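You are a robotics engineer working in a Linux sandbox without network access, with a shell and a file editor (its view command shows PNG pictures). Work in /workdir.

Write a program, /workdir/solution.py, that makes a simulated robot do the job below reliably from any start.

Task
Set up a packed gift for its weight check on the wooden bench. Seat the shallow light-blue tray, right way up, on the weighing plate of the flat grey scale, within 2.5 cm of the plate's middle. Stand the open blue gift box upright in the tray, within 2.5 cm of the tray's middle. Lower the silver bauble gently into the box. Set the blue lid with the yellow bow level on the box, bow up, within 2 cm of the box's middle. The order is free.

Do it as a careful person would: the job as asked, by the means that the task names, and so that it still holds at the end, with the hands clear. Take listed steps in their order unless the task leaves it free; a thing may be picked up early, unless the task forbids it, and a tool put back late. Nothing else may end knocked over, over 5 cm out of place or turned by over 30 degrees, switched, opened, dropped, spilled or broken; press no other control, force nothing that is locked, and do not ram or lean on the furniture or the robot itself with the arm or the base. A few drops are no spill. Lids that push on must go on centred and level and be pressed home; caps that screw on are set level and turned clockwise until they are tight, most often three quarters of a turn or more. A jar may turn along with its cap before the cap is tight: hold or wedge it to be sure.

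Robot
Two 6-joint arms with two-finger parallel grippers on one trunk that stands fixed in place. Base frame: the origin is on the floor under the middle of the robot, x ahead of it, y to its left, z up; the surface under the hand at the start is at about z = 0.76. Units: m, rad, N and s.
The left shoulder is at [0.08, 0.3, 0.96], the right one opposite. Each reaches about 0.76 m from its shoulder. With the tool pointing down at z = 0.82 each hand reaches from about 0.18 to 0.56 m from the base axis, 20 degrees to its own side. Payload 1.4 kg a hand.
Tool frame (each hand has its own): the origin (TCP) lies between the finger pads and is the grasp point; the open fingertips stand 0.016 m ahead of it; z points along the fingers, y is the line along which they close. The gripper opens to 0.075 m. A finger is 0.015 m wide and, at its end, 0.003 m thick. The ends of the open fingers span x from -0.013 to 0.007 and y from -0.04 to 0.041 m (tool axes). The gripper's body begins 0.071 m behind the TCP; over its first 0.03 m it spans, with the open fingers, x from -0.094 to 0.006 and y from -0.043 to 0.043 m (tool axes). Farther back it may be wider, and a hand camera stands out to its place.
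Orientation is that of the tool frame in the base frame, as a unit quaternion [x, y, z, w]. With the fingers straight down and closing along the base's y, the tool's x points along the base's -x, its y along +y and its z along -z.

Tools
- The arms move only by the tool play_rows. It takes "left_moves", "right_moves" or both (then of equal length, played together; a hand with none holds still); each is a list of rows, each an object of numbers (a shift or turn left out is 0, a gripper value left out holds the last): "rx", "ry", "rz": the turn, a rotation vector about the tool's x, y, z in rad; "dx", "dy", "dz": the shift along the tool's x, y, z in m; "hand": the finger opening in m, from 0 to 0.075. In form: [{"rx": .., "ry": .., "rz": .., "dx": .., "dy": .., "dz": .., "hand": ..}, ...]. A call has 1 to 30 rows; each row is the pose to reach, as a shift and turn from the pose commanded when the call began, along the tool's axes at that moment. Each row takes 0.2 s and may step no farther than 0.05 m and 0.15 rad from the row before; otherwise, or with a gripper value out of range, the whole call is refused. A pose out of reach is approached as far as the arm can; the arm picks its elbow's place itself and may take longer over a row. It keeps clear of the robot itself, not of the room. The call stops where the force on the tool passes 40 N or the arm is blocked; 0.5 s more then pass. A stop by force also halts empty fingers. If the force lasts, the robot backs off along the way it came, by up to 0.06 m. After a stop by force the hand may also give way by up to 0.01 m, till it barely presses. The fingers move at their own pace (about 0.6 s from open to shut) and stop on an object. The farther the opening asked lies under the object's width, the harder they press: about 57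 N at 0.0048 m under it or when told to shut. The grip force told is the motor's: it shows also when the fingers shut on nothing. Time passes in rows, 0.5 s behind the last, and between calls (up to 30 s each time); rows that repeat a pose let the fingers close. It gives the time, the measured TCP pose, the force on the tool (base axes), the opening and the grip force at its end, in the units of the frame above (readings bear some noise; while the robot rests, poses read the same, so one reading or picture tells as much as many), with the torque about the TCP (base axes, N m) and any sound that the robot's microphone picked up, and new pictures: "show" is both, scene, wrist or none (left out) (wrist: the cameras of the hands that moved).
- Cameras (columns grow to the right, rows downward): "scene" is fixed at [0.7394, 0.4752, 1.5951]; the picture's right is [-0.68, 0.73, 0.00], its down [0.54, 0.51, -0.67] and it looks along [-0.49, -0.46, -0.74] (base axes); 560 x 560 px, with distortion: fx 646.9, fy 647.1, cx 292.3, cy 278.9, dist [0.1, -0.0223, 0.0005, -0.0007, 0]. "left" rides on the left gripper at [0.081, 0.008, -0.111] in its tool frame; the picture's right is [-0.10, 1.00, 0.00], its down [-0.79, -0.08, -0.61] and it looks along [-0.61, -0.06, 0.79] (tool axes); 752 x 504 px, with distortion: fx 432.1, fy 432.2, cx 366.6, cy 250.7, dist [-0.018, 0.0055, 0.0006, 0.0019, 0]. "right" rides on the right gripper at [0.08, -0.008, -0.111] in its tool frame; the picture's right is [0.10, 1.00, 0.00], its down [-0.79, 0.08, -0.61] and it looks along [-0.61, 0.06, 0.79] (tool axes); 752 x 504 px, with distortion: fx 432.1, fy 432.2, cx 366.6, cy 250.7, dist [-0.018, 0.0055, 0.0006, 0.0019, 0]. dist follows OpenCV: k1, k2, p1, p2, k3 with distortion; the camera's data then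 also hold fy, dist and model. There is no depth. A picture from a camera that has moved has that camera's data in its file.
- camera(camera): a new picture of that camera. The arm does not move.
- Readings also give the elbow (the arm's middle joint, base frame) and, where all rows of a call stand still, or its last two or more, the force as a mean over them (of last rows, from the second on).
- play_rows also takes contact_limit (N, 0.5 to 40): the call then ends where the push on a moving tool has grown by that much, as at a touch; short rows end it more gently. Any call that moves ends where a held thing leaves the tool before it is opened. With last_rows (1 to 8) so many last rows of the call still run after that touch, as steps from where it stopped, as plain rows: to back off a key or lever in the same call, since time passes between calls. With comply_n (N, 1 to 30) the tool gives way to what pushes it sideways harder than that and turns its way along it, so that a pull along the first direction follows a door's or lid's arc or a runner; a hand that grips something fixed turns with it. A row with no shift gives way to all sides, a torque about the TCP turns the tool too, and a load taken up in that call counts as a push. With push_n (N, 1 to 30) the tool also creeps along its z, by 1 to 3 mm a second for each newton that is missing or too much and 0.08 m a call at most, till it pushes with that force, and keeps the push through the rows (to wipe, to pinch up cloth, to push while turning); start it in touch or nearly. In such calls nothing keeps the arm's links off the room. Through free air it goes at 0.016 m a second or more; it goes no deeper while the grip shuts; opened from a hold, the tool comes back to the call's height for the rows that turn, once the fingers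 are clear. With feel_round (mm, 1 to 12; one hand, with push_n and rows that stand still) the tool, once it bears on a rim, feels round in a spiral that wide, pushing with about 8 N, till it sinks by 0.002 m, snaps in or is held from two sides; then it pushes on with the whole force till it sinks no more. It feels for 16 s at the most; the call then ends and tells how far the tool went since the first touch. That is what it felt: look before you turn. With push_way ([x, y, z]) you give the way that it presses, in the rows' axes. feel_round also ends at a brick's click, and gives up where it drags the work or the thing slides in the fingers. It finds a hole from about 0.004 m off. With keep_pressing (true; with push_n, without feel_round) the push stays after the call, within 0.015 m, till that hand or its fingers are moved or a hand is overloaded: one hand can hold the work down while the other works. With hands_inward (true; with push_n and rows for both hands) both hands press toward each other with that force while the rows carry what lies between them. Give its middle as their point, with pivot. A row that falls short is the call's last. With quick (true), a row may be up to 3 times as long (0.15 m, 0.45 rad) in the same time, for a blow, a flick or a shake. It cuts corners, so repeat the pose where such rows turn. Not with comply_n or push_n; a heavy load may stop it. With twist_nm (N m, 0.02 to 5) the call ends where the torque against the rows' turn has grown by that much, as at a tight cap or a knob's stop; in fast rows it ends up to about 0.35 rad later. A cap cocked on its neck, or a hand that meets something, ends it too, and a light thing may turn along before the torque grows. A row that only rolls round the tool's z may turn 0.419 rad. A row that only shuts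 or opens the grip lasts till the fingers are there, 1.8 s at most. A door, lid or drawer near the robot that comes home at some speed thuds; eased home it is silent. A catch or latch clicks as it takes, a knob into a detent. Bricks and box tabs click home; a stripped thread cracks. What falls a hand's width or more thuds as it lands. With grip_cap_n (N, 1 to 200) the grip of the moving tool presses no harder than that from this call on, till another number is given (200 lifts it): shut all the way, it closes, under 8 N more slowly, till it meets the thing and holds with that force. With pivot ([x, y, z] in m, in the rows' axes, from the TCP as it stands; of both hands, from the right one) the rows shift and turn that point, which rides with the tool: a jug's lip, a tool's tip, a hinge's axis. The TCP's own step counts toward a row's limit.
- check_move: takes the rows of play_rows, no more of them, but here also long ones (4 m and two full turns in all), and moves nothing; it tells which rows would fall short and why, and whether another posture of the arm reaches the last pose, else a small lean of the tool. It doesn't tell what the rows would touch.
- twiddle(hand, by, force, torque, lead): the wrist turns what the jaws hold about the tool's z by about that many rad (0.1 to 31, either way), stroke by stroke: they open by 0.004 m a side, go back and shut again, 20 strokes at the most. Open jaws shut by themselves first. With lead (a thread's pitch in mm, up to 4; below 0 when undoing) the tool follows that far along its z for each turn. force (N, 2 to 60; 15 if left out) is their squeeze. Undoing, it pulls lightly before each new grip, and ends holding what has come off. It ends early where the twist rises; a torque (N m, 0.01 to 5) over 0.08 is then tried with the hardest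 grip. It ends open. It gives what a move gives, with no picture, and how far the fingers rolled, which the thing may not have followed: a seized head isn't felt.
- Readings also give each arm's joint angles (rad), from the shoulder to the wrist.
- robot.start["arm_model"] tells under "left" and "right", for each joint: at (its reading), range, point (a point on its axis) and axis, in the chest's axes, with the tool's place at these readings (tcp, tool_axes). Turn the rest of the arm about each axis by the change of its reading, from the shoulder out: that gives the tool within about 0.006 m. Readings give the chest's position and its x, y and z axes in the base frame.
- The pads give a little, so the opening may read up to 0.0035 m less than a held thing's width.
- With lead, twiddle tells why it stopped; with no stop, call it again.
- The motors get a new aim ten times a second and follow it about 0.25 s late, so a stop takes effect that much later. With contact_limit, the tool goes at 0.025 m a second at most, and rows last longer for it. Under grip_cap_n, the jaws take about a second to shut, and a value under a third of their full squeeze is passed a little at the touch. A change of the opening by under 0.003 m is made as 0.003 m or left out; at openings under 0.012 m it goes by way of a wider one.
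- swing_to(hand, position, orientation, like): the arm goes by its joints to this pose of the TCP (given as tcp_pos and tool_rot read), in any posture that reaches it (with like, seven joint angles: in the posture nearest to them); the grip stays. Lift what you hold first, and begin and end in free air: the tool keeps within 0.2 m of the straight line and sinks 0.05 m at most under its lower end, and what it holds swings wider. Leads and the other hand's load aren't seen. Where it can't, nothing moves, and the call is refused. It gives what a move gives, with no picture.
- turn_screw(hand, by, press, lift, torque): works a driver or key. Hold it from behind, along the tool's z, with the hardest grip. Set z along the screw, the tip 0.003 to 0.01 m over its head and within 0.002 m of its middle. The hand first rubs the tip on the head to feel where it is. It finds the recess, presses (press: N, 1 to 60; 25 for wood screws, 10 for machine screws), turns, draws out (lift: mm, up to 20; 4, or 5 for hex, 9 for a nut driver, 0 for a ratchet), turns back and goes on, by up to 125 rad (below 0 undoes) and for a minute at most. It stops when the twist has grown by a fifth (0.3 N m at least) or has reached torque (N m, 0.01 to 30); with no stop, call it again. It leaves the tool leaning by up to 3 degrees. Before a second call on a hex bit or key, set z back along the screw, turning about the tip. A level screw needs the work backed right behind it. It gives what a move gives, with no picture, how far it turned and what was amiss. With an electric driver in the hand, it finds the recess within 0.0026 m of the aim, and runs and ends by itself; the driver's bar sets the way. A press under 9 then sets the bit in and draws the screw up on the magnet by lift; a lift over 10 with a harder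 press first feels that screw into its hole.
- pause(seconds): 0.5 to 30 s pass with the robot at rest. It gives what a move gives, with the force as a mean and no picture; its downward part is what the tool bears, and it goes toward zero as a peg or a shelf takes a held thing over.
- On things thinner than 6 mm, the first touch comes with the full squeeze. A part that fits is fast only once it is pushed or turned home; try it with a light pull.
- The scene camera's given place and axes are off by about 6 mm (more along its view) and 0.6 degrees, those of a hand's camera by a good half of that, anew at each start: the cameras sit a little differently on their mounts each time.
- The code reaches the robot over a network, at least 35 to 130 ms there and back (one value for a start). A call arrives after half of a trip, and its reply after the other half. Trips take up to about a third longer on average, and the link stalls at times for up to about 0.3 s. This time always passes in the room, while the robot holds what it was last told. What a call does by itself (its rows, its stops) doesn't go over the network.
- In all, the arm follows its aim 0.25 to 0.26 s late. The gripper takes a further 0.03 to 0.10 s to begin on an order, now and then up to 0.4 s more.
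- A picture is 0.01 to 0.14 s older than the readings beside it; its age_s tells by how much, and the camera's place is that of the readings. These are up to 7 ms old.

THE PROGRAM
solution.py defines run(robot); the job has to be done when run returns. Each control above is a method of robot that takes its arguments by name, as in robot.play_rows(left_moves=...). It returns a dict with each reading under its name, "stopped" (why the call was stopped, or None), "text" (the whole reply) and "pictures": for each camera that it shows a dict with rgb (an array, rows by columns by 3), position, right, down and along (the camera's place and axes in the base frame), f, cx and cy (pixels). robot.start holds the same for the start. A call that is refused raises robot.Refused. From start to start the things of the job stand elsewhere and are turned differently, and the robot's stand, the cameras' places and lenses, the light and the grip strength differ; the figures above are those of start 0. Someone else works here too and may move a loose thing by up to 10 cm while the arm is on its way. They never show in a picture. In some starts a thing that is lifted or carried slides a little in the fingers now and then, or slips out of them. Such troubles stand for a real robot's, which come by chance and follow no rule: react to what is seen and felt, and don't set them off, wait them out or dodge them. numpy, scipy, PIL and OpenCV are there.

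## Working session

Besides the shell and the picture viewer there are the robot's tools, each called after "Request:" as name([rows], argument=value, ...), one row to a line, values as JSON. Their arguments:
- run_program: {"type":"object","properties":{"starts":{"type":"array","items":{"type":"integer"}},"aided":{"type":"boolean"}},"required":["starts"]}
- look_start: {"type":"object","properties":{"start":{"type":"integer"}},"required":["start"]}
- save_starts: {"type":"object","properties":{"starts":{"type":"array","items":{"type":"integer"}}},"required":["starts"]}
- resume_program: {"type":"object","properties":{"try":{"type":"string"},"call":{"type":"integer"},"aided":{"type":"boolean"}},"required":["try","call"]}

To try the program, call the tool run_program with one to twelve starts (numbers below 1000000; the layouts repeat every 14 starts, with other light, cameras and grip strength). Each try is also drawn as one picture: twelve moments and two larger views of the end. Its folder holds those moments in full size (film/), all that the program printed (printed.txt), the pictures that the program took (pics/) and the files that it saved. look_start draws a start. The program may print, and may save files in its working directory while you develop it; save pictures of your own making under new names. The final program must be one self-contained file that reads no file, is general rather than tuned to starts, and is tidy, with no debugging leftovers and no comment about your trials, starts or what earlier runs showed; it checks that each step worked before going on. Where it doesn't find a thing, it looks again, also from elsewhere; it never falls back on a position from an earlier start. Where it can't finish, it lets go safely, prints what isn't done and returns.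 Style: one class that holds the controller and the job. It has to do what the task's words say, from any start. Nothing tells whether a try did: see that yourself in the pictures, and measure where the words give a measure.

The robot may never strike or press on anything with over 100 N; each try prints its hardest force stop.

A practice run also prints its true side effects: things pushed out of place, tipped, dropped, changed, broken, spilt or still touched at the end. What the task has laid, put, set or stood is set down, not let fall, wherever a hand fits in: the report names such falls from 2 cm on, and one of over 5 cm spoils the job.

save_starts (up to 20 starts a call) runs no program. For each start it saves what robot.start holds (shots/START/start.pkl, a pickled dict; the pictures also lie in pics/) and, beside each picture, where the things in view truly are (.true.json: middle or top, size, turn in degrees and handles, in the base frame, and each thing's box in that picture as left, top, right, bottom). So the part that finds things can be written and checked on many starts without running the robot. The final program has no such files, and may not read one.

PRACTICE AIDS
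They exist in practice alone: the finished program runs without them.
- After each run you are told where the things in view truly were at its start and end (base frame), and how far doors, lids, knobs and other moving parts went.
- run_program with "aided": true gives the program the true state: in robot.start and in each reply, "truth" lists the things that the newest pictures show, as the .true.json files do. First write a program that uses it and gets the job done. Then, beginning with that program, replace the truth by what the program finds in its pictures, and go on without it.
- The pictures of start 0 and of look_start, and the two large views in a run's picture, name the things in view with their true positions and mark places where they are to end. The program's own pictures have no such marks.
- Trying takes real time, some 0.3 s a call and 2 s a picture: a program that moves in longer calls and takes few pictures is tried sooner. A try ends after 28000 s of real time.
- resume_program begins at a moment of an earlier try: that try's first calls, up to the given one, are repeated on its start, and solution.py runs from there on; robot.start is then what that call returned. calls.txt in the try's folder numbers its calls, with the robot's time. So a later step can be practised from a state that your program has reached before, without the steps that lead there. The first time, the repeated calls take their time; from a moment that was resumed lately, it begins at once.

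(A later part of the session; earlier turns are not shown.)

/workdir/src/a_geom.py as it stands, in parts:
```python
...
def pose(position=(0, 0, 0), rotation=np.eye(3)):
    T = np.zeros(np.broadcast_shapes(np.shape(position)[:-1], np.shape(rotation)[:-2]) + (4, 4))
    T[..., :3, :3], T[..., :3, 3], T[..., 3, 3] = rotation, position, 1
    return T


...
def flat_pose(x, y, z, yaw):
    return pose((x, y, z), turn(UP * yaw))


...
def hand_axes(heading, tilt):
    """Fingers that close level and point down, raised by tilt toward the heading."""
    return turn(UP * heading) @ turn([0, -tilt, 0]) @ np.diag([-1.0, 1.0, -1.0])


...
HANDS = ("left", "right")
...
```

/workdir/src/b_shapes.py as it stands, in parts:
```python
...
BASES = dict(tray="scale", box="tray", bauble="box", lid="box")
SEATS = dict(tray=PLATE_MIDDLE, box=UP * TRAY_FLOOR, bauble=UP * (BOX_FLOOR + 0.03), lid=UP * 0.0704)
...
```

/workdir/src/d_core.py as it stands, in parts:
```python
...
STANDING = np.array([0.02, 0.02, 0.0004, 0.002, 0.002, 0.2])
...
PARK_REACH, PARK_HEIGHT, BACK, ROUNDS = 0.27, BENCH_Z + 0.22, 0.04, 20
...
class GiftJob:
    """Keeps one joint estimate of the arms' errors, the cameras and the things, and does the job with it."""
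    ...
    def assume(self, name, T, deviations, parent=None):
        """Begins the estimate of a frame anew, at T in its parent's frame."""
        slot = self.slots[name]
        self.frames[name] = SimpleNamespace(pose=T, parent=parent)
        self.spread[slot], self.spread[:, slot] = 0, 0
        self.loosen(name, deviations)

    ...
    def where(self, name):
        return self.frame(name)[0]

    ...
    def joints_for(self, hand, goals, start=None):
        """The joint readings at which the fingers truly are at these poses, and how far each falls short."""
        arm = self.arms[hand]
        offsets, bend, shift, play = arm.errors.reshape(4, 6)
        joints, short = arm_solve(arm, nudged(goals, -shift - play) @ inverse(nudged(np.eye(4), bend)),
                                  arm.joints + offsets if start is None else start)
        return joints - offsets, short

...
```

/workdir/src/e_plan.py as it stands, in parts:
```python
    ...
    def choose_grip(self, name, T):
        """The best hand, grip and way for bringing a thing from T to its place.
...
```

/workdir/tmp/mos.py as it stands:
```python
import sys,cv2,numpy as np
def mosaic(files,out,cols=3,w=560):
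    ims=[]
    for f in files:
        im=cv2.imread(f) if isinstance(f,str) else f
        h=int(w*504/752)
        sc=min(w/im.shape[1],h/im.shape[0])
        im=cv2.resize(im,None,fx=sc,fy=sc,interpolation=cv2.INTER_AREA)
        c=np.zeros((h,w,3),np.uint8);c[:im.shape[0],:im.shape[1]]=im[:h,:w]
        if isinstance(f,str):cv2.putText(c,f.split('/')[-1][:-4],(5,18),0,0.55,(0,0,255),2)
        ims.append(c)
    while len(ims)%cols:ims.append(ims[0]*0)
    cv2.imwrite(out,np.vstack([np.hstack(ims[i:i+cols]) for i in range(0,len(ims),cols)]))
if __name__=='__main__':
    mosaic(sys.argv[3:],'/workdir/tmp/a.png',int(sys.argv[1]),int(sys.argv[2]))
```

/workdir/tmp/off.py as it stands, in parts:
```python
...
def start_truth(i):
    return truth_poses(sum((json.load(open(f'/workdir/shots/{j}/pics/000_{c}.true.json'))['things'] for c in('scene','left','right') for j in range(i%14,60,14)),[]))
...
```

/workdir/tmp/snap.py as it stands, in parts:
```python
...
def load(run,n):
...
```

```bash
cd /workdir && cat src/d_core.py
```

```text
# ---------------------------------------------------------------- the controller and the job

# Standard deviations (m, rad) of what the readings and the cameras' data may be off by.
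ARM_ERRORS = np.r_[[0.03] * 6, np.repeat([0.008, 0.04, 0.004, 0.02], 3)]
ARM_PLAY = np.repeat([0.0012, 0.006], 3)
SCENE_ERRORS, MOUNT_ERRORS = np.repeat([0.007, 0.011], 3), np.array([0.003, 0.003, 0.004, 0.006, 0.006, 0.006])
FIT_ERRORS = np.repeat([0.0003, 0.002], 3)
STANDING = np.array([0.02, 0.02, 0.0004, 0.002, 0.002, 0.2])

SHAKEN, LOOSE, ASTRAY = np.repeat([0.001, 0.012], 3), np.repeat([0.004, 0.05], 3), np.repeat([0.014, 0.16], 3)
PUSHED = dict(tray=(0.005, 0.005, 0.0005, 0.004, 0.004, 0.035), box=(0.003, 0.002, 0.001, 0.008, 0.008, 0.015))

SEARCH_ORDER = ("scale", "box", "tray", "lid", "bauble")
LOOKOUTS = ((0.62, 0.16), (0.4, 0.3), (0.38, 0.56), (0.36, -0.02), (0.62, -0.02), (0.55, -0.2), (0.35, -0.3),
            (0.38, -0.56))
LOOKOUT_SHIFTS = (0, 0.06, -0.06)

# Points over the bench. Beyond the work space before the robot, each counts as taken till a picture shows it free.
OVER_BENCH = np.array([[(x, y, BENCH_Z + 0.05) for y in np.arange(-0.8, 0.8, 0.015)]
                       for x in np.arange(0.3, 0.8, 0.015)])
WORK_SPACE = (np.abs(OVER_BENCH[..., :2]) < (0.44, 0.49)).all(-1)
PARK_REACH, PARK_HEIGHT, BACK, ROUNDS = 0.27, BENCH_Z + 0.22, 0.04, 20

# From this cost of its best plan on, a thing is first moved to a handier place.
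AWKWARD = dict(tray=3.2, box=3.2, lid=3.2, bauble=np.inf)

# How far the hand may miss its goal, along and about the base's axes.
ROUGH, FINE = np.array([0.002, 0.002, 0.003, 0.05, 0.05, 0.02]), np.array([0.0014, 0.0014, 0.0018, 0.03, 0.03, 0.014])
COARSE, ON_CAP = np.array([0.004, 0.004, 0.005, 0.05, 0.05, 0.03]), np.array([0.002, 0.002, 0.0008, 0.07, 0.07, 0.07])
STAGE_TOLERANCES = dict(tray=(COARSE, COARSE), box=(ROUGH, FINE), bauble=(ROUGH, ROUGH), lid=(ROUGH, FINE))


def fellow(hand):
    return HANDS[hand == "left"]


def easing(steps):
    """The shares of a move at its rows, slow toward the end, for a move that is so many full steps long."""
    count = 4 + int(2 * steps)
    share = np.linspace(0, 1, count + 1)[[0, *range(count + 1)], None]
    return share ** 2 * (6 - 8 * share + 3 * share ** 2)


def learn_drag(arm, ways, lag, travel):
    """A Kalman update of each joint's sag and friction from how far it stayed behind its aim."""
    arm.drag_spread[:, 0, 0] += JOINT_FRICTION ** 2 * (0.005 + 0.5 * min(travel, 0.5))
    slope = np.c_[np.ones(6), ways] * (np.abs(ways) > 0.99)[:, None]
    shared = np.einsum("jab,jb->ja", arm.drag_spread, slope)
    gain = shared / (np.sum(slope * shared, 1) + JOINT_JERK ** 2)[:, None]
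    arm.drag += gain * (lag - np.sum(slope * arm.drag, 1))[:, None]
    arm.drag = np.clip(arm.drag, np.outer(JOINT_FRICTION, [-2.5, 0.3]), np.outer(JOINT_FRICTION, [2.5, 2]))
    arm.drag_spread -= gain[:, :, None] * shared[:, None, :]


def small_step(error, slope):
    """A step of the joints that mends an error with the least sticking and jumping; None if it is not small."""
    slopes = slope * np.array(list(product((0, 1), repeat=6)))[:, None]
    steps = np.linalg.pinv(slopes) @ error
    left = np.linalg.norm(error - steps @ slope.T, axis=1)
    cost = np.where((left < 0.75) & (np.abs(steps).max(1) < 0.06),
                    left ** 2 + np.sum((slopes * JOINT_JUMP) ** 2, (1, 2)), np.inf)
    return steps[cost.argmin()] if np.isfinite(cost.min()) else None


def crowding(clearance):
    """A cost that grows as a hand comes near to things, and is infinite where it would touch them."""
    return np.where(clearance > 0.004, 2 * ramp(clearance, 0.025, 0.004) ** 2, np.inf)


class Trouble(Exception):
    """A step did not work out and has to be taken again."""


class GiftJob:
    """Keeps one joint estimate of the arms' errors, the cameras and the things, and does the job with it."""

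    def __init__(self, robot):
        self.robot, self.readings, self.views = robot, dict(robot.start), {}
        start = robot.start
        self.chest = pose(start["chest position"], np.transpose(start["chest axes"]))
        sizes = dict(left=24, right=24, scene=6, left_camera=6, right_camera=6, **dict.fromkeys(SHAPES, 6))
        self.slots = {name: slice(end - size, end)
                      for (name, size), end in zip(sizes.items(), np.cumsum(list(sizes.values())))}
        self.spread = np.zeros((sum(sizes.values()),) * 2)
        self.frames, self.arms, self.vouched, self.handled, self.placed = {}, {}, set(), set(), set()
        self.hold, self.put_aside_at, self.attempts = None, None, []
        self.free, self.vain_searches = WORK_SPACE.copy(), 0
        self.wood = {camera: wood_in(picture) for camera, picture in start["pictures"].items()}
        self.assume("scene", camera_pose(start["pictures"]["scene"]), SCENE_ERRORS)
        for hand in HANDS:
            arm = self.arms[hand] = make_arm(start["arm_model"][hand], self.chest)
            self.note_readings(hand)
            arm.aim, arm.mount = arm.read, inverse(arm.read) @ camera_pose(start["pictures"][hand])
            arm.errors, arm.mounted = np.zeros(24), False
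            arm.drag = np.c_[np.zeros(6), JOINT_FRICTION]
            arm.drag_spread = np.eye(2) * (JOINT_FRICTION[:, None, None] * [1, 0.3]) ** 2
            self.spread[self.slots[hand], self.slots[hand]] = np.diag(np.r_[ARM_ERRORS, ARM_PLAY] ** 2)
            self.assume(hand + "_camera", arm.mount, MOUNT_ERRORS, hand)

    # ------------------------------------------------------------ the estimate

    def assume(self, name, T, deviations, parent=None):
        """Begins the estimate of a frame anew, at T in its parent's frame."""
        slot = self.slots[name]
        self.frames[name] = SimpleNamespace(pose=T, parent=parent)
        self.spread[slot], self.spread[:, slot] = 0, 0
        self.loosen(name, deviations)

    def loosen(self, name, deviations):
        """Allows for a thing having moved; a ball's turning is not followed."""
        slot = self.slots[name]
        self.spread[slot, slot] += np.diag(np.square(deviations) * np.repeat([1, 1e-6 if name == "bauble" else 1], 3))

    def allow_for_push(self):
        """Allows for the tray and the box having slid in their places."""
        for name, deviations in PUSHED.items():
            if self.frames[name].parent == BASES[name]:
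                self.loosen(name, deviations)
                self.seat(name)

    def attach(self, name, parent):
        """From now on a thing rides with this hand or thing, or with none."""
        T, slope = self.relation(parent, name)
        change = np.eye(len(self.spread))
        change[self.slots[name]] = slope
        self.spread = change @ self.spread @ change.T
        self.frames[name] = SimpleNamespace(pose=T, parent=parent)

    def frame(self, name):
        """Where a hand, camera or thing truly is, and how that depends on the estimate's unknowns."""
        slope = np.zeros((6, len(self.spread)))
        if name is None:
            return np.eye(4), slope
        if name in HANDS:
            arm = self.arms[name]
            offsets, bend, shift, play = arm.errors.reshape(4, 6)
            T, jacobian, _ = arm_chain(arm, arm.joints + offsets)
            slope[:, self.slots[name]] = np.hstack([jacobian, in_axes_of(T), np.eye(6), np.eye(6)])
            return nudged(T @ nudged(np.eye(4), bend), shift + play), slope
        own = self.frames[name]
        parent, slope = self.frame(own.parent)
        T = parent @ own.pose
        slope = lever(T[:3, 3] - parent[:3, 3]) @ slope
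        slope[:, self.slots[name]] += in_axes_of(parent)
        return T, slope

    def where(self, name):
        return self.frame(name)[0]

    def relation(self, base, name):
        """The pose of one frame in another, and how that depends on the estimate's unknowns."""
        (B, base_slope), (T, slope) = self.frame(base), self.frame(name)
        return inverse(B) @ T, in_axes_of(B).T @ (slope - lever(T[:3, 3] - B[:3, 3]) @ base_slope)

    def doubt(self, base, name):
        """The standard deviation of one frame's place in another, along the worst direction."""
        slope = self.relation(base, name)[1][:3]
        return np.sqrt(np.linalg.eigvalsh(slope @ self.spread @ slope.T)[-1])

    def things(self, *but):
        return {name: self.where(name) for name in SHAPES if name in self.frames and name not in but}

    def held_by(self, hand):
        return next((name for name in self.things() if self.frames[name].parent == hand), None)

    def innovation(self, camera, name, fit):
        """What a fit adds to the estimate: its error, that error's slope in the unknowns, its noise and its weight."""
        basis, sharpness = np.linalg.qr(fit.slope)
        guess, slope = self.relation(camera, name)
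        slope, noise = sharpness @ slope, np.eye(6) + sharpness @ np.diag(FIT_ERRORS ** 2) @ sharpness.T
        error = basis.T @ fit.error - sharpness @ difference(guess, fit.pose)
        return error, slope, noise, np.linalg.inv(slope @ self.spread @ slope.T + noise)

    def absorb(self, camera, name, fit):
        """An iterated Kalman update with an edge fit."""
        total = np.zeros(len(self.spread))
        for _ in range(3):
            error, slope, noise, weight = self.innovation(camera, name, fit)
            gain = self.spread @ slope.T @ weight
            step = gain @ (error + slope @ total) - total
            total += step
            for other, frame in self.frames.items():
                frame.pose = nudged(frame.pose, step[self.slots[other]])
            for hand, arm in self.arms.items():
                arm.errors += step[self.slots[hand]]
        keep = np.eye(len(total)) - gain @ slope
        self.spread = keep @ self.spread @ keep.T + gain @ noise @ gain.T

    def seat(self, name):
        """Takes in that a thing sits in its place, which leaves it little play."""
        yaw = yaw_of(self.relation(BASES[name], name)[0])
        square = flat_pose(*SEATS[name], yaw - wrapped(yaw, np.pi / 2))
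        fit = SimpleNamespace(pose=square, error=np.zeros(6), slope=np.diag(np.reciprocal(PLAY[name])))
        self.absorb(BASES[name], name, fit)

    def age_play(self, hand, way):
        """The play in an arm's joints is forgotten as the hand travels."""
        kept, play = np.exp(-way / 0.08), slice(self.slots[hand].stop - 6, self.slots[hand].stop)
        self.arms[hand].errors[-6:] *= kept
        self.spread[play] *= kept
        self.spread[:, play] *= kept
        self.spread[play, play] += np.diag(ARM_PLAY ** 2) * (1 - kept ** 2)

    # ------------------------------------------------------------ looking

    def look(self, *cameras):
        for camera in cameras:
            self.take(camera, self.robot.camera(camera=camera)["pictures"][camera])

    def take(self, camera, picture):
        """Makes a picture the camera's current view and refines the estimate with all that it shows."""
        view = self.views[camera] = make_view(picture, self.wood[camera])
        view.camera, view.seen = camera + "_camera" * (camera in HANDS), {}
        if camera in HANDS:
            self.note_creep(camera, camera_pose(picture) @ inverse(self.arms[camera].mount))
        if camera in HANDS and not self.arms[camera].mounted and self.gap(camera) > 0.072:
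            guess, slope = self.relation(view.camera, camera)
            fit = fit_edges(view, finger_shape(OPEN), guess, guess, slope @ self.spread @ slope.T,
                            lambda T, places, outline: np.zeros_like(outline), (30, 20, 12, 6, 3))
            if fit is not None and fit.good.sum() > 0.8 * fit.edges.total:
                self.absorb(view.camera, camera, fit)
                self.arms[camera].mounted = True
        for hand in HANDS:
            T, _ = self.relation(view.camera, hand)
            solids = gripper_solids(self.gap(hand))
            if hand != camera:
                solids += WRIST_SOLIDS + [apply(inverse(self.where(hand)), link) for link in arm_links(self.arms[hand])]
            cover(view, [apply(T, solid) for solid in solids])
        self.track([view], self.things())
        self.free |= before_wood(view, apply(inverse(self.where(view.camera)), OVER_BENCH))

    def others_in(self, view, name):
        back = inverse(self.where(view.camera))
        return {other: back @ T for other, T in self.things(name).items()}

    def best_fit(self, view, name):
        """The best edge fit of a thing about where it is taken to be."""
        guess, slope = self.relation(view.camera, name)
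        if not project(view, apply(guess, SHAPES[name].spots[1]))[1].any():
            return None
        spread, others = 2 * slope @ self.spread @ slope.T + np.diag(2 * FIT_ERRORS) ** 2, self.others_in(view, name)
        fit = fit_thing(view, name, guess, guess, spread, others, 6)
        if convincing(fit) and fit.share > 0.85:
            return fit
        nearest = max(np.linalg.norm(guess[:3, 3]) - SHAPES[name].half.min(), 0.06)
        reach = np.clip(3 * np.sqrt(np.diag(spread) @ np.repeat([1, 0.005], 3) / 3) / nearest * view.focal[0], 8, 50)
        start, _ = climb_colours(view, name, guess, spread, others)
        return max(fit, fit_thing(view, name, guess, guess, spread, others, reach),
                   fit_thing(view, name, start, guess, spread, others, max(8, reach / 2)), key=merit_of)

    def track(self, views, names):
        """Takes in the fits of these things, the best first. A weak fit counts only where it was to be expected."""
        pairs = [(view, name) for view in views for name in names if name not in view.seen]
        merits = [merit_of(self.best_fit(view, name)) for view, name in pairs] if len(pairs) > 1 else [0] * len(pairs)
        for view, name in (pairs[i] for i in np.argsort(merits)[::-1]):
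            fit = self.best_fit(view, name)
            if not convincing(fit):
                continue
            error, _, _, weight = self.innovation(view.camera, name, fit)
            surprise = error @ weight @ error
            if fit.strong and surprise > 30:
                self.loosen(name, LOOSE)
            if fit.strong or surprise < 20 and self.doubt(view.camera, name) < 0.007:
                self.absorb(view.camera, name, fit)
                view.seen[name] = fit
                if fit.strong and view.camera != "scene":
                    self.vouched.add(name)

    def seen(self, name):
        return any(name in view.seen for view in self.views.values())

    def is_sunk(self, name):
        """Whether the estimate has a thing reach down into the bench."""
        return depth_among({}, apply(self.where(name), thing_points(name))) > 0.012

    def remember(self):
        return deepcopy((self.frames, self.arms, self.spread, self.vouched))

    def forget_since(self, memory, name):
        """Goes back to a remembered estimate, as if the current views had not shown this thing."""
        self.frames, self.arms, self.spread, self.vouched = deepcopy(memory)
        for view in self.views.values():
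            view.seen.pop(name, None)

    def seek_near(self, name):
        """Seeks a thing in the current views about where it was, at any lean; says whether it was found."""
        memory = self.remember()
        for deviations in (LOOSE, ASTRAY):
            self.loosen(name, deviations)
            self.track(self.views.values(), [name])
            if self.seen(name) and not self.is_sunk(name):
                return True
            self.forget_since(memory, name)
        return False

    def sightings(self, name):
        """The upright poses, anywhere within reach, at which the current views seem or are sure to show a thing."""
        radius = SHAPES[name].radius
        step = 0.01 if radius else 0.02
        places = np.array([(x, y, BENCH_Z) for x in np.arange(0.14, 0.88, step) for y in np.arange(-0.8, 0.8, step)])
        distances = [np.linalg.norm(places - arm.points[0], axis=1) for arm in self.arms.values()]
        places = places[np.min(distances, axis=0) < 0.78]
        places[:, 2] = floor_at(name, self.things(name), places) + radius
        found = []
        for view in self.views.values():
            camera, slope = self.frame(view.camera)

            def spread_at(place):
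                moved, back = lever(place - camera[:3, 3]) @ slope, in_axes_of(camera).T
                return back @ (np.diag(0.6 * STANDING) ** 2 + moved @ self.spread @ moved.T) @ back.T

            found += seek_thing(view, name, camera, places, spread_at, self.others_in(view, name))
        return found

    def seek(self, name):
        """Seeks a thing in the current views, upright anywhere or leaning where it was; says whether it was found."""
        guesses = [(T, STANDING) for T, sure in self.sightings(name) if sure]
        if name in self.frames:
            guesses.append((self.where(name), ASTRAY))
        memory = self.remember()

        def suppose(T, deviations):
            self.forget_since(memory, name)
            self.assume(name, T, deviations)
            self.vouched.discard(name)
            self.track(self.views.values(), [name])
            merit = sum(merit_of(view.seen.get(name) or self.best_fit(view, name)) for view in self.views.values())
            return merit if self.seen(name) and not self.is_sunk(name) else 0

        merits = [suppose(*guess) for guess in guesses]
        if max(merits, default=0) > (45 if SHAPES[name].radius else 60):
            suppose(*guesses[np.argmax(merits)])
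        else:
            self.forget_since(memory, name)
        return self.seen(name)

    # ------------------------------------------------------------ moving

    def note_readings(self, hand):
        """Takes in the joint angles, sharpened by the reading of the tool's pose."""
        arm, joints = self.arms[hand], np.array(self.readings[hand + "_joint angles"])[DRIVEN]
        rotation = Rotation.from_quat(self.readings[hand + "_tool_rot"]).as_matrix()
        arm.read = pose(self.readings[hand + "_tcp_pos"], rotation)
        T, jacobian, _ = arm_chain(arm, joints)
        weight = np.repeat([8.0, 1.0], 3)
        arm.joints = joints + np.linalg.lstsq(np.vstack([jacobian * weight[:, None], np.eye(6)]),
                                              np.r_[difference(arm.read, T) * weight, np.zeros(6)], rcond=None)[0]

    def note_creep(self, hand, read):
        """Takes in a later reading of the pose of a tool at rest."""
        arm = self.arms[hand]
        jacobian = arm_chain(arm, arm.joints)[1]
        arm.joints = arm.joints + np.linalg.lstsq(jacobian, difference(read, arm.read), rcond=0.01)[0]
        arm.read = read

    def gap(self, hand):
        return self.readings[hand + "_finger_gap"]

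    def play(self, hand, aims, gap=None, **options):
        """Plays one call of rows and takes in its readings."""
        arm, before = self.arms[hand], self.arms[hand].read
        steps = difference(inverse(arm.aim) @ aims, np.eye(4))
        rows = [dict(zip(("dx", "dy", "dz", "rx", "ry", "rz"), step.tolist())) for step in steps]
        if gap is not None:
            rows = [dict(row, hand=float(each)) for row, each in zip(rows, np.resize(gap, len(rows)))]
        self.readings = self.robot.play_rows(**{hand + "_moves": rows}, **options)
        for each in HANDS:
            self.note_readings(each)
        self.age_play(hand, apart(before, arm.read))
        self.views.clear()
        arm.aim = aims[-1]
        if self.readings["stopped"] or "out of reach" in self.readings["text"] or apart(arm.aim, arm.read) > 0.04:
            arm.aim = arm.read
            arm.drag_spread[:, 0, 0] += JOINT_FRICTION ** 2
            raise Trouble(f"the {hand} arm did not finish its move ({self.readings['stopped'] or 'it fell short'})")

    def joints_for(self, hand, goals, start=None):
        """The joint readings at which the fingers truly are at these poses, and how far each falls short."""
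        arm = self.arms[hand]
        offsets, bend, shift, play = arm.errors.reshape(4, 6)
        joints, short = arm_solve(arm, nudged(goals, -shift - play) @ inverse(nudged(np.eye(4), bend)),
                                  arm.joints + offsets if start is None else start)
        return joints - offsets, short

    def glide(self, hand, goal, pace=0.03, free=True):
        self.sweep(hand, between(self.where(hand), goal), pace, free=free)

    def sweep(self, hand, way, pace=0.03, gap=None, free=True):
        """Moves the fingers along a row of poses; `free` says that they meet nothing on the way."""
        joints, moves = self.joints_for(hand, way)[0], difference(way[1:], way[:-1])
        steps = np.max([np.linalg.norm(moves[:, :3], axis=1) / pace, np.linalg.norm(moves[:, 3:], axis=1) / 0.1,
                        np.abs(np.diff(joints, axis=0)).max(1) / min(5 * pace, 0.12)], axis=0)
        steps = np.r_[0, np.cumsum(steps)]
        path = np.hstack([np.interp(easing(steps[-1]) * steps[-1], steps, joint) for joint in joints.T])
        self.follow(hand, path, gap, free)

    def follow(self, hand, path, gap=None, free=True):
        """Takes the joints along a path. Each is led by its sag and by the friction against its motion."""
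        arm, first = self.arms[hand], self.arms[hand].joints
        scale = burden(arm, arm_chain(arm, path)[0])
        sag, friction = arm.drag.T
        ways = [np.clip(((arm_solve(arm, arm.aim, first)[0] - first) / scale[0] - sag) / friction, -1, 1)]
        for step in np.diff(path, axis=0):
            ways.append(np.clip(ways[-1] + step / 0.0004, -1, 1))
        ways = np.array([(ways[0] + ways[3]) / 2] + ways[3:] + 2 * ways[-1:]) * (np.ptp(path, axis=0) > 1e-6)
        led = path + scale * (sag + ways * friction)
        for aims in np.array_split(arm_chain(arm, led)[0], -(-len(led) // 30)):
            self.play(hand, aims, gap)
        if free:
            learn_drag(arm, ways[-1], (led[-1] - arm.joints) / scale[-1], np.abs(arm.joints - first).max())

    def miss(self, hand, goal, tolerance, point=np.zeros(3)):
        """By how many tolerances a point that rides with the hand misses its goal, and how the joints change that."""
        arm, T = self.arms[hand], self.where(hand)
        slope = lever(T[:3, :3] @ point) @ arm_chain(arm, arm.joints)[1]
        return difference(goal @ pose(point), T @ pose(point)) / tolerance, slope / tolerance[:, None]

    def is_at(self, *target, leeway=1.6):
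        return np.linalg.norm(self.miss(*target)[0]) < leeway

    def settle(self, hand, goal, tolerance, point=np.zeros(3)):
        """Brings a point that rides with the hand to its goal."""
        for _ in range(7):
            error, slope = self.miss(hand, goal, tolerance, point)
            if np.linalg.norm(error) < 1:
                break
            step = small_step(error, slope)
            if step is None:
                self.glide(hand, goal, 0.012)
            else:
                self.follow(hand, self.arms[hand].joints + step * easing(np.abs(step).max() / 0.02))

    def creep(self, hand, goal, tolerance):
        """Settles with fluttering fingers. These shake the joints loose, so that the hand stays put when they close."""
        arm, gaps = self.arms[hand], self.gap(hand) + np.array([0.01, 0])
        if apart(goal, self.where(hand)) > 0.012:
            self.glide(hand, shifted(goal, UP * 0.005), 0.012)
        aim, there = arm.aim, False
        for _ in range(10):
            self.play(hand, np.tile(aim, (4, 1, 1)), gaps)
            error, slope = self.miss(hand, goal, tolerance)
            stayed, there = there, np.linalg.norm(error) < 1 + 0.3 * there
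            if there and stayed:
                break
            if not there:
                step = small_step(error, slope)
                step = np.linalg.solve(slope, error) if step is None else step
                aim = arm_chain(arm, arm_solve(arm, aim, arm.joints)[0] + step)[0]

    def set_fingers(self, hand, gap, rows=2, **options):
        self.play(hand, np.tile(self.arms[hand].aim, (rows, 1, 1)), gap, **options)
```

```bash
cd /workdir && cat tmp/t13.py; cat devtail.py; ls runs/040_start4 | head -50; cat exp6.py
```

```text
exec(open('/workdir/tmp/off.py').read())
def desc(j,n,p):
    if not np.isfinite(p.cost):raise Trouble('none '+n)
    T=j.where(n)@p.grip;P=j.where(BASES[n])@p.way.poses[-1];G=P@p.grip
    hd=lambda T:np.degrees(np.arctan2(-T[0,1],T[1,1]));tl=lambda T:np.degrees(np.arccos(-T[2,2]))
    el=[j.joints_for(p.hand,X,j.arms[p.hand].at)[0][2] for X in (T,shifted(T,UP*p.hold.rise),j.where(BASES[n])@p.way.poses[0]@p.grip,G)]
    cl=lambda X,g:1000*j.clearance(apply(X,hand_points(g)),j.things(n))
    x=' seat %s room %.0f/%.0f'%(((P[:3,3]-apply(j.where('box'),SEATS[n]))*1000).round().astype(int),cl(T,p.hold.opening),cl(G,p.hold.widths[1])) if n=='bauble' else ''
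    return '%s %s t%.0f>%.0f hd %.0f>%.0f%s el %.2f c%.2f|'%('cap' if p.hold.delicate else n,p.hand[0],tl(T),tl(G),hd(T),hd(G),x,min(el),p.cost)
for i in (map(int,sys.argv[1:]) if sys.argv[1:] else range(14)):
    s=pickle.load(open(f'/workdir/shots/{i}/start.pkl','rb'));j=GiftJob(SimpleNamespace(start=s));TP=start_truth(i)
    for n,T in TP.items():j.assume(n,T,STANDING)
    d=OVER_BENCH-TP["scale"][:3,3]-[0.042,0.371,0];j.free=np.hypot(d[...,0]/0.08,d[...,1]/0.085)>1
    out='';t=time.time()
    for n,base in BASES.items():
        B=j.where(base)
        try:
            p=j.choose_grip(n,j.where(n));out+=desc(j,n,p) if 1 else ''
            if p.hold.delicate:
                j.handled.add(n)
                try:out+=desc(j,n,j.choose_grip(n,j.where(n)))
                except Trouble as e:out+=str(e)
            j.assume(n,B@p.way.poses[-1],STANDING)
        except Trouble as e:out+=str(e)+'|';j.assume(n,B@pose(SEATS[n]),STANDING)
    print(i,'%.1f'%(time.time()-t),out,flush=True)

import pickle, time
RESUME=None
np.set_printoptions(precision=1, suppress=True, linewidth=200)
NAMES={'weighing tray':'tray','gift box':'box','box lid':'lid','parcel scale':'scale','round bauble':'bauble'}
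class Spy:
    def __init__(s,robot):
        s.r=robot;s.start=robot.start;s.Refused=robot.Refused;s.n=0;s.truth=robot.start.get('truth');s.log=[];s.pics=3
    def __getattr__(s,name):
        def f(**k):
            o=getattr(s.r,name)(**k);s.n+=1;s.pics+=len(o.get('pictures') or {})
            if o.get('truth'):s.truth=o['truth']
            s.log.append((name,k,{a:b for a,b in o.items() if a!='pictures'}))
            return o
        return f
def mmdeg(d):return np.r_[d[:3]*1000,np.degrees(d[3:])]
class DevJob(GiftJob):
    def __init__(s,robot):
        s.f=open('dev.txt','w',buffering=1);spy=Spy(robot)
        if RESUME:spy.start=pickle.load(open('/workdir/shots/%s/start.pkl'%RESUME[0].split('start')[1],'rb'))
        super().__init__(spy);s.grip=np.eye(4)
    def p(s,*a):print('#%d'%s.robot.n,*a,file=s.f)
    def innovation(s,camera,name,fit):
        r=super().innovation(camera,name,fit)
        if not hasattr(fit,'surprise'):fit.surprise=r[0]@r[3]@r[0]
        return r
    def take(s,camera,picture):
        state=pickle.dumps((s.frames,s.arms,s.spread,s.readings and {k:v for k,v in s.readings.items() if k!='pictures'}))
        before=s.things()
        super().take(camera,picture);v=s.views[camera];out=''
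        pickle.dump((camera,{k:(cv2.imencode('.png',x)[1] if k=='rgb' else x) for k,x in picture.items()},state),open('snap%03d.pkl'%s.robot.n if s.robot.n else 'snap000%s.pkl'%camera,'wb'))
        for n in before:
            if n in v.seen:f=v.seen[n];out+=' %s:%d/%d/%.2f/%.2f/s%.0f'%(n,f.count,f.against,f.share,f.hue,f.surprise)
            else:
                f=s.best_fit(v,n)
                if f is not None:out+=' (%s:%d/%d/%.2f/%.2f)'%(n,f.count,f.against,f.share,f.hue)
        s.p('look',camera,'pic',s.robot.pics-1,out)
    def truth(s,*names):
        for t in s.robot.truth or ():
            n=NAMES.get(t['name'])
            if n in names and 'centre' in t:
                e=''
                if n in s.frames:
                    T=s.where(n);e='est %s yaw %.1f lean %.1f'%(T[:3,3]*1000,np.degrees(yaw_of(T)),np.degrees(lean_of(T)))
                s.p('   truth',n,t['centre'],t['foot_top_z'],t['yaw'],t['tilt'],e)
    def sweep(s,hand,way,*a,**k):
        goal=way[-1];d0=apart(goal,s.where(hand))
        try:super().sweep(hand,way,*a,**k)
        finally:s.p('glide',hand,'%.0f'%(d0*1000),'to',(goal[:3,3]*1000).round(),'top %.0f'%(way[:,2,3].max()*1000),'err',mmdeg(difference(s.where(hand),goal)),'F',s.readings[hand+'_force'],'gap',s.gap(hand))
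    def set_fingers(s,hand,gap,*a,**k):
        r=super().set_fingers(hand,gap,*a,**k);s.p('fingers',hand,gap,k,'->',s.gap(hand),s.readings[hand+'_grip_force'],r or '');return r
    def choose_grip(s,name,*a,**k):
        p=super().choose_grip(name,*a,**k)
        if not np.isfinite(p.cost):s.p('PLAN none',name,a[0][:2,3],np.degrees(yaw_of(a[0])));return p
        T=a[0]@p.grip;P=s.where(BASES[name])@p.way.poses[-1];G=P@p.grip;hd=lambda T:np.degrees(np.arctan2(-T[0,1],T[1,1]))
        s.p('PLAN %s%s %s tilt %.0f>%.0f hd %.0f>%.0f at %s seat %s c%.2f'%(name,'(cap)'*p.hold.delicate,p.hand,np.degrees(np.arccos(-T[2,2])),np.degrees(np.arccos(-G[2,2])),hd(T),hd(G),((G-P)[:2,3]*1000).round(),((p.way.poses[-1][:3,3]-SEATS[name])*1000).round(),p.cost));s.grip=p.grip;return p
    def choose_way(s,name,hand,hold,grips,costs):
        p=super().choose_way(name,hand,hold,grips,costs)
        if np.ndim(costs)==0:G=s.where(BASES[name])@p.way.poses[-1]@p.grip;s.p('WAY tilt %.0f hd %.0f seat %s c%.2f'%(np.degrees(np.arccos(-G[2,2])),np.degrees(np.arctan2(-G[0,1],G[1,1])),((p.way.poses[-1][:3,3]-SEATS[name])*1000).round(),p.cost))
        return p
    def settle(s,hand,goal,tol,*a,**k):
        n=s.robot.n;super().settle(hand,goal,tol,*a,**k);e=s.miss(hand,goal,tol,*a)[0];s.p('settle %d calls miss %.1f'%(s.robot.n-n,np.linalg.norm(e)),mmdeg(e*tol))
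    def creep(s,hand,goal,tol):
        n=s.robot.n;super().creep(hand,goal,tol);e=s.miss(hand,goal,tol)[0];s.p('creep %d calls miss %.1f'%(s.robot.n-n,np.linalg.norm(e)),mmdeg(e*tol))
    def confirm(s,names,*c):
        try:super().confirm(names,*c)
        finally:
          if names:
            n=names[0];s.truth(*names)
            if s.frames[n].parent in HANDS:s.p('   in hand',mmdeg(difference(inverse(s.frames[n].pose),s.grip)))
            if len(names)>1 or s.is_placed(n):
                T=s.relation(BASES[n],n)[0];s.p('   rel',n,(T[:3,3]-SEATS[n])*1000,'yaw %.1f lean %.1f doubt %.1f'%(np.degrees(wrapped(yaw_of(T),np.pi/2)),np.degrees(lean_of(T)),1000*s.doubt(BASES[n],n)))
    def watch(s,hand,target,wary=False):
        s.p('WATCH',hand,target*1000,wary);super().watch(hand,target,wary)
    def pick(s,name,hand,hold,grip):
        s.grip=grip;s.p('PICK',name,hand,(s.where(name)@grip)[:3,3]*1000);super().pick(name,hand,hold,grip)
    def fit_in(s,*a):
        r=super().fit_in(*a);s.p('FIT_IN',a[0],r);return r
    def seek_near(s,name):
        r=super().seek_near(name);s.p('seek_near',name,r);return r
    def first_look(s):
        if not RESUME:return super().first_look()
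        import glob
        s.frames,s.arms,s.spread,s.readings,s.vouched,s.placed,s.put_aside_at,s.free,*more=pickle.load(open('/workdir/runs/'+RESUME[0]+'/state%03d.pkl'%RESUME[1],'rb'));s.robot.n=RESUME[1]
        s.free=s.free if s.free.shape==WORK_SPACE.shape else WORK_SPACE.copy()
        if more:s.hold,s.handled=more
    def survey(s):
        pickle.dump((s.frames,s.arms,s.spread,{k:v for k,v in s.readings.items() if k!='pictures'},s.vouched,s.placed,s.put_aside_at,s.free,s.hold,s.handled),open('state%03d.pkl'%s.robot.n,'wb'))
        s.p('SURVEY');super().survey();s.truth(*SHAPES);s.p('placed',s.placed,*['%s %s %.1f'%(n,(s.relation(BASES[n],n)[0][:3,3]-SEATS[n])*1000,np.degrees(lean_of(s.relation(BASES[n],n)[0]))) for n in s.placed])
    def seek(s,name,*a,**k):
        r=super().seek(name,*a,**k);s.p('seek',name,r,s.where(name)[:3,3]*1000 if r else '',[c for c,v in s.views.items() if name in v.seen]);return r
    def done(s):
        pickle.dump(s.robot.log,open('log.pkl','wb'))
def run(robot):
    import builtins
    j=DevJob(robot);globals()['print']=lambda *a,**k:(builtins.print(*a,**k),'file' in k or j.p('SAY',*a))
    try:j.run()
    except Exception:
        import traceback;j.p('CRASH',traceback.format_exc());print('CRASH')
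    finally:j.done()
_ct=GiftJob.centre_tray
def ct(s,*a):
    s.p('CENTRE before',s.way_to_middle()*1000);_ct(s,*a);s.p('CENTRE after',s.way_to_middle()*1000)
DevJob.centre_tray=ct
calls.txt
dev.txt
film
film.png
log.pkl
pics
printed.txt
snap000left.pkl
snap000right.pkl
snap000scene.pkl
snap003.pkl
snap004.pkl
snap005.pkl
snap008.pkl
snap009.pkl
snap013.pkl
snap014.pkl
snap016.pkl
snap017.pkl
snap020.pkl
snap021.pkl
snap024.pkl
snap025.pkl
snap027.pkl
snap028.pkl
snap031.pkl
snap032.pkl
snap038.pkl
snap039.pkl
snap042.pkl
snap043.pkl
snap044.pkl
snap046.pkl
snap047.pkl
snap050.pkl
snap051.pkl
snap054.pkl
snap055.pkl
snap058.pkl
snap059.pkl
snap061.pkl
snap062.pkl
snap066.pkl
snap067.pkl
snap071.pkl
snap072.pkl
snap075.pkl
snap076.pkl
snap079.pkl
snap080.pkl

SCEN={(661,183):(0.376,0.587),(589,160):(0.285,0.56),(711,164):(0.755,0.19),(612,198):(0.535,0.335),(571,139):(0.55,0.103),
      (527,162):(0.49,0.50),(630,174):0.35,(603,158):0.45}
_bring=GiftJob.bring
def bring(s,name):
    if name!='bauble' or name in s.handled:return _bring(s,name)
    b=[t for t in s.robot.start['truth'] if t['name']=='round bauble'] or [t for t in s.robot.truth if t['name']=='round bauble']
    key=min(SCEN,key=lambda k:np.hypot(k[0]-b[0]['centre'][0]*1000,k[1]-b[0]['centre'][1]*1000));sc=SCEN[key];s.p('SCENARIO',key,sc)
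    old=s.where(name);free=s.free.copy()
    if isinstance(sc,float):
        plan=s.choose_grip(name,old);hand=plan.hand;s.pick(name,hand,plan.hold,plan.grip)
        way=s.route(hand,s.tool_for(name,plan.way.poses[0]),0.0);k=max(2,int(len(way)*sc))
        s.sweep(hand,way[:k]);s.set_fingers(hand,0.075,3);s.p('DROPPED');s.set_fingers(hand,0.0,5)
        raise Trouble('dev drop')
    hand,hold='left',HOLDS[name][0];T=flat_pose(*sc,0.79,0)
    if sc[1]>0.4:s.watch(hand,T[:3,3],True);s.look(hand);s.park(hand)
    c=s.grip_costs(name,old,hand,hold);s.pick(name,hand,hold,hold.poses[c.argmin()])
    s.attempts.clear();c=s.grip_costs(name,T,hand,hold);s.p('place cost',c.min())
    G=T@hold.poses[c.argmin()];s.put_aside_at=shifted(G,T[:3,3]-(G@s.frames[name].pose)[:3,3]);s.let_go(hand);s.park(hand)
    s.assume(name,old,2*LOOSE);s.vouched.discard(name);s.free=free
    raise Trouble('dev moved')
DevJob.bring=bring
```

```bash
cd /workdir && cat tmp/off.py; time python3 tmp/t13.py 3 4 5 9 10; tail -30 runs/040_start4/dev.txt | cut -c1-200
```

```text
import time,sys,pickle,json,numpy as np,cv2,glob
sys.path.insert(0,'/workdir/tmp')
from mos import mosaic
np.set_printoptions(precision=2,suppress=True,linewidth=200)
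exec(compile(''.join(open(f).read() for f in sorted(glob.glob('/workdir/src/*.py'))),'all','exec'))
NAMES={'weighing tray':'tray','gift box':'box','box lid':'lid','parcel scale':'scale','round bauble':'bauble'}
def truth_poses(truth):
    out={}
    for t in truth:
        if t['name'] in NAMES and 'centre' in t:
            n=NAMES[t['name']];c=t['centre']
            out[n]=flat_pose(c[0],c[1],t['foot_top_z'][0]+(0.03 if n=='bauble' else 0),np.radians(t['yaw']))
    return out
def start_truth(i):
    return truth_poses(sum((json.load(open(f'/workdir/shots/{j}/pics/000_{c}.true.json'))['things'] for c in('scene','left','right') for j in range(i%14,60,14)),[]))
def start_job(i):
    s=pickle.load(open(f'/workdir/shots/{i}/start.pkl','rb'));j=GiftJob(SimpleNamespace(start=s))
    for c in ('scene','left','right'):j.take(c,s['pictures'][c])
    for n in ('scale','box','tray','lid','bauble'):j.seek(n)
    return j
def wire(im,view,pts,sc,col):
    if pts[:,2].min()>0.01:
        cv2.polylines(im,[cv2.convexHull(((project(view,pts)[0]+0.5)*sc).astype(np.int32))],True,col,1,cv2.LINE_AA)

_mv=make_view
def make_view(p,w):
    v=_mv(p,w);v.rgb=p['rgb'];return v
_inn=GiftJob.innovation
def inn(s,c,n,fit):
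    r=_inn(s,c,n,fit)
    if not hasattr(fit,'surprise'):fit.surprise=r[0]@r[3]@r[0]
    return r
GiftJob.innovation=inn
3 27.6 tray l t37>37 hd -90>-90 el 0.78 c1.17|box r t37>37 hd -10>0 el 1.10 c0.67|cap l t61>53 hd 33>0 seat [16  0  0] room 22/22 el 0.99 c10.52|bauble l t49>49 hd 23>0 seat [24  0  8] room 32/5 el 0.84 c13.81|lid r t45>45 hd 104>6 el 1.07 c1.08|
4 12.1 tray l t41>41 hd -0>-0 el 0.78 c1.00|box r t45>45 hd 19>-0 el 0.99 c0.87|cap l t61>53 hd 15>-20 seat [8 0 0] room 43/14 el 0.82 c11.61|bauble l t49>61 hd 5>0 seat [24  0 36] room 44/7 el 0.75 c26.51|lid r t53>53 hd 3>6 el 0.98 c1.10|
5 16.1 tray l t45>45 hd -0>-0 el 0.88 c1.47|box r t53>53 hd -10>0 el 1.08 c0.95|cap l t41>49 hd -5>-10 seat [16  0  0] room 53/19 el 0.85 c9.94|bauble l t37>53 hd -5>0 seat [24  0 16] room 25/4 el 0.78 c14.46|lid l t57>57 hd -1>6 el 0.98 c1.52|
9 19.7 tray l t41>41 hd -0>-0 el 1.02 c0.75|box r t49>49 hd -22>-0 el 0.90 c1.01|cap l t61>57 hd 22>-0 seat [24  0  0] room 24/20 el 0.94 c10.24|bauble l t49>49 hd 2>-0 seat [16  0 16] room 37/6 el 0.72 c15.94|lid l t53>53 hd 32>6 el 0.85 c1.66|
10 13.3 tray l t45>45 hd -0>-0 el 0.97 c0.96|box r t45>45 hd -16>-0 el 0.99 c0.86|cap l t61>53 hd 24>-20 seat [8 0 0] room 30/14 el 0.82 c11.95|bauble l t49>61 hd 4>0 seat [24  0 36] room 53/7 el 0.75 c28.16|lid r t53>53 hd 73>6 el 0.98 c1.23|
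#229 look right pic 159  lid:85/1/0.99/0.86/s0 tray:28/0/1.00/0.91/s0 box:55/0/0.96/0.99/s0 scale:37/0/1.00/0.86/s2
#229 PLAN none bauble [0.4 0.2] 0.0
#229 PLAN none bauble [0.4 0.3] 0.0
#229 SAY Trouble: no hand can bring the bauble to its place.
#229 SURVEY
#230 look scene pic 160  lid:56/0/1.00/0.98/s0 tray:31/0/0.82/0.91/s2 box:61/0/0.88/0.99/s1 scale:64/0/1.00/0.81/s0 bauble:28/1/0.78/0.97/s1
#231 look left pic 161  lid:97/0/0.96/0.98/s1 tray:21/0/1.00/0.91/s1 box:37/0/1.00/0.97/s2 bauble:34/1/0.87/0.65/s1
#232 look right pic 162  lid:85/1/0.99/0.86/s1 tray:28/0/1.00/0.91/s0 box:55/0/0.96/0.99/s1 scale:37/0/1.00/0.86/s2
#232    truth tray [0.656, -0.018, 0.784] [0.778, 0.79] -90.0 0 est [657.5 -26.7 777.5] yaw 89.5 lean 0.4
#232    truth box [0.656, -0.019, 0.828] [0.78, 0.877] 0.0 0 est [657.8 -26.6 779.6] yaw -0.6 lean 0.1
#232    truth bauble [0.744, 0.19, 0.797] [0.755, 0.84] 55.0 8 est [747.5 181.6 789.7] yaw -0.1 lean 0.0
#232    truth lid [0.421, 0.087, 0.786] [0.76, 0.812] -3.0 0 est [423.3  79.8 759.9] yaw -3.1 lean 0.1
#232 placed {'tray', 'box'} tray [-2.2 -1.8 -1. ] 0.5 box [ 0.1 -0.3  0.1] 0.5
#232 PLAN none bauble [0.7 0.2] -0.05459416367781055
#233 look scene pic 163  lid:56/0/1.00/0.98/s0 tray:29/0/0.76/0.91/s2 box:61/0/0.88/0.99/s1 scale:64/0/1.00/0.83/s0 bauble:28/1/0.78/0.97/s1
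#234 look left pic 164  lid:97/0/0.96/0.98/s1 tray:21/0/1.00/0.91/s1 box:37/0/1.00/0.97/s2 bauble:35/1/0.90/0.66/s1
#235 look right pic 165  lid:85/1/0.99/0.86/s1 tray:28/0/1.00/0.91/s0 box:55/0/0.96/0.99/s0 scale:37/0/1.00/0.88/s2
#235 PLAN none bauble [0.4 0.2] 0.0
#235 PLAN none bauble [0.4 0.3] 0.0
#235 SAY Trouble: no hand can bring the bauble to its place.
#235 SURVEY
#236 look scene pic 166  lid:56/0/1.00/0.98/s0 tray:30/0/0.79/0.91/s2 box:62/0/0.90/0.99/s1 scale:64/0/1.00/0.83/s0 bauble:27/1/0.75/0.97/s1
#237 look left pic 167  lid:97/0/0.96/0.98/s1 tray:21/0/1.00/0.91/s1 box:37/0/1.00/0.97/s2 bauble:35/1/0.90/0.68/s1
#238 look right pic 168  lid:85/1/0.99/0.86/s0 tray:28/0/1.00/0.91/s0 box:55/0/0.96/0.98/s0 scale:37/0/1.00/0.87/s2
#238    truth tray [0.656, -0.018, 0.784] [0.778, 0.79] -90.0 0 est [657.5 -26.6 777.5] yaw 89.5 lean 0.4
#238    truth box [0.656, -0.019, 0.828] [0.78, 0.877] 0.0 0 est [657.8 -26.5 779.6] yaw -0.6 lean 0.1
#238    truth bauble [0.744, 0.19, 0.797] [0.755, 0.84] 55.0 8 est [747.5 181.7 789.7] yaw -0.1 lean 0.0
#238    truth lid [0.421, 0.087, 0.786] [0.76, 0.812] -3.0 0 est [423.3  79.8 759.9] yaw -3.1 lean 0.1
#238 placed {'tray', 'box'} tray [-2.2 -1.8 -1. ] 0.5 box [ 0.1 -0.3  0.1] 0.5
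#238 SAY Not in place: bauble, lid.
real	1m29.878s
user	1m25.151s
sys	0m4.360s
```

```bash
cd /workdir && ls runs/040_start4/state*; cat tmp/t60.py | head -30; cat > tmp/t61.py <<'EOF'
exec(open('/workdir/tmp/off.py').read())
for i in map(int,sys.argv[1:]):
    s=pickle.load(open(f'/workdir/shots/{i}/start.pkl','rb'));j=GiftJob(SimpleNamespace(start=s));TP=start_truth(i)
    for n,T in TP.items():j.assume(n,T,STANDING)
    print(i,{n:(T[:2,3]*1000).round() for n,T in TP.items()})
    for n in ('tray','box'):
        p=j.choose_grip(n,j.where(n));j.assume(n,j.where(BASES[n])@p.way.poses[-1],STANDING)
    j.handled.add('bauble')
    for h in HANDS:
        side=1 if h=='left' else -1
        j.arms[h].joints=j.joints_for(h,pose((PARK_REACH, 0.27 * side, PARK_HEIGHT), hand_axes(-0.3 * side, 0.26)))[0]
    for x,y in ((0.4,0.24),(0.4,0.16),(0.32,0.0),(0.4,-0.04),(0.36,-0.08),(0.4,-0.16)):
        p=j.choose_grip('bauble',flat_pose(x,y,0.79,0))
        print('  ',x,y,p.cost,np.isfinite(p.cost) and (p.hand,((p.way.poses[-1][:3,3]-SEATS['bauble'])*1000).round()),flush=True)
EOF
python3 tmp/t61.py 4 10 9
```

```text
runs/040_start4/state000.pkl
runs/040_start4/state039.pkl
runs/040_start4/state102.pkl
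runs/040_start4/state133.pkl
runs/040_start4/state139.pkl
runs/040_start4/state145.pkl
runs/040_start4/state151.pkl
runs/040_start4/state157.pkl
runs/040_start4/state163.pkl
runs/040_start4/state169.pkl
runs/040_start4/state175.pkl
runs/040_start4/state181.pkl
runs/040_start4/state187.pkl
runs/040_start4/state193.pkl
runs/040_start4/state199.pkl
runs/040_start4/state205.pkl
runs/040_start4/state211.pkl
runs/040_start4/state217.pkl
runs/040_start4/state223.pkl
runs/040_start4/state229.pkl
runs/040_start4/state235.pkl
exec(open('/workdir/tmp/off.py').read())
for i in (0,131):
    j=start_job(i)
    def travel(hand,goal,gap=None):print('   ',hand,(goal[:3,3]*1000).round(),'tilt %.0f hd %.0f'%(np.degrees(np.arccos(-goal[2,2])),np.degrees(np.arctan2(-goal[0,1],goal[1,1]))),j.nearness_to_others(goal[None],OPEN))
    j.travel=travel
    for x,y in LOOKOUTS+((0.69,0.57),(0.71,-0.167)):
        print(i,x,y,end='')
        try:j.watch(HANDS[y<0],np.array([x,y,BENCH_Z]),True)
        except Trouble as t:print(t)
4 {'tray': array([504., 295.]), 'box': array([ 556., -221.]), 'bauble': array([711., 164.]), 'lid': array([421.,  87.]), 'scale': array([640., -20.])}
   0.4 0.24 29.416968834957153 ('left', array([24.,  0., 36.]))
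   0.4 0.16 inf False
   0.32 0.0 14.96147080204403 ('right', array([24.,  0., 16.]))
   0.4 -0.04 19.88075138275645 ('right', array([24.,  0., 16.]))
   0.36 -0.08 17.24799525502982 ('right', array([24.,  0., 16.]))
   0.4 -0.16 20.06703688371648 ('right', array([24.,  0., 16.]))
10 {'tray': array([436., 245.]), 'box': array([ 546., -282.]), 'bauble': array([709., 174.]), 'lid': array([406., -44.]), 'scale': array([640., -20.])}
   0.4 0.24 29.420129790274398 ('left', array([ 0., 24., 36.]))
   0.4 0.16 29.195511892640557 ('left', array([ 0., 24., 36.]))
   0.32 0.0 15.903400458787251 ('right', array([ 0., 24., 16.]))
   0.4 -0.04 inf False
   0.36 -0.08 inf False
   0.4 -0.16 26.9260264066322 ('right', array([ 0., 24., 16.]))
9 {'tray': array([472., 357.]), 'box': array([ 466., -253.]), 'bauble': array([700., 204.]), 'lid': array([389.,  -4.]), 'scale': array([640.,  30.])}
   0.4 0.24 19.756777964106476 ('left', array([-16.,   0.,  16.]))
   0.4 0.16 19.532454006731623 ('left', array([-16.,   0.,  16.]))
   0.32 0.0 inf False
   0.4 -0.04 inf False
   0.36 -0.08 19.98021624345187 ('left', array([-16.,   0.,  16.]))
   0.4 -0.16 30.01787626282845 ('left', array([-24.,   0.,  16.]))
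```

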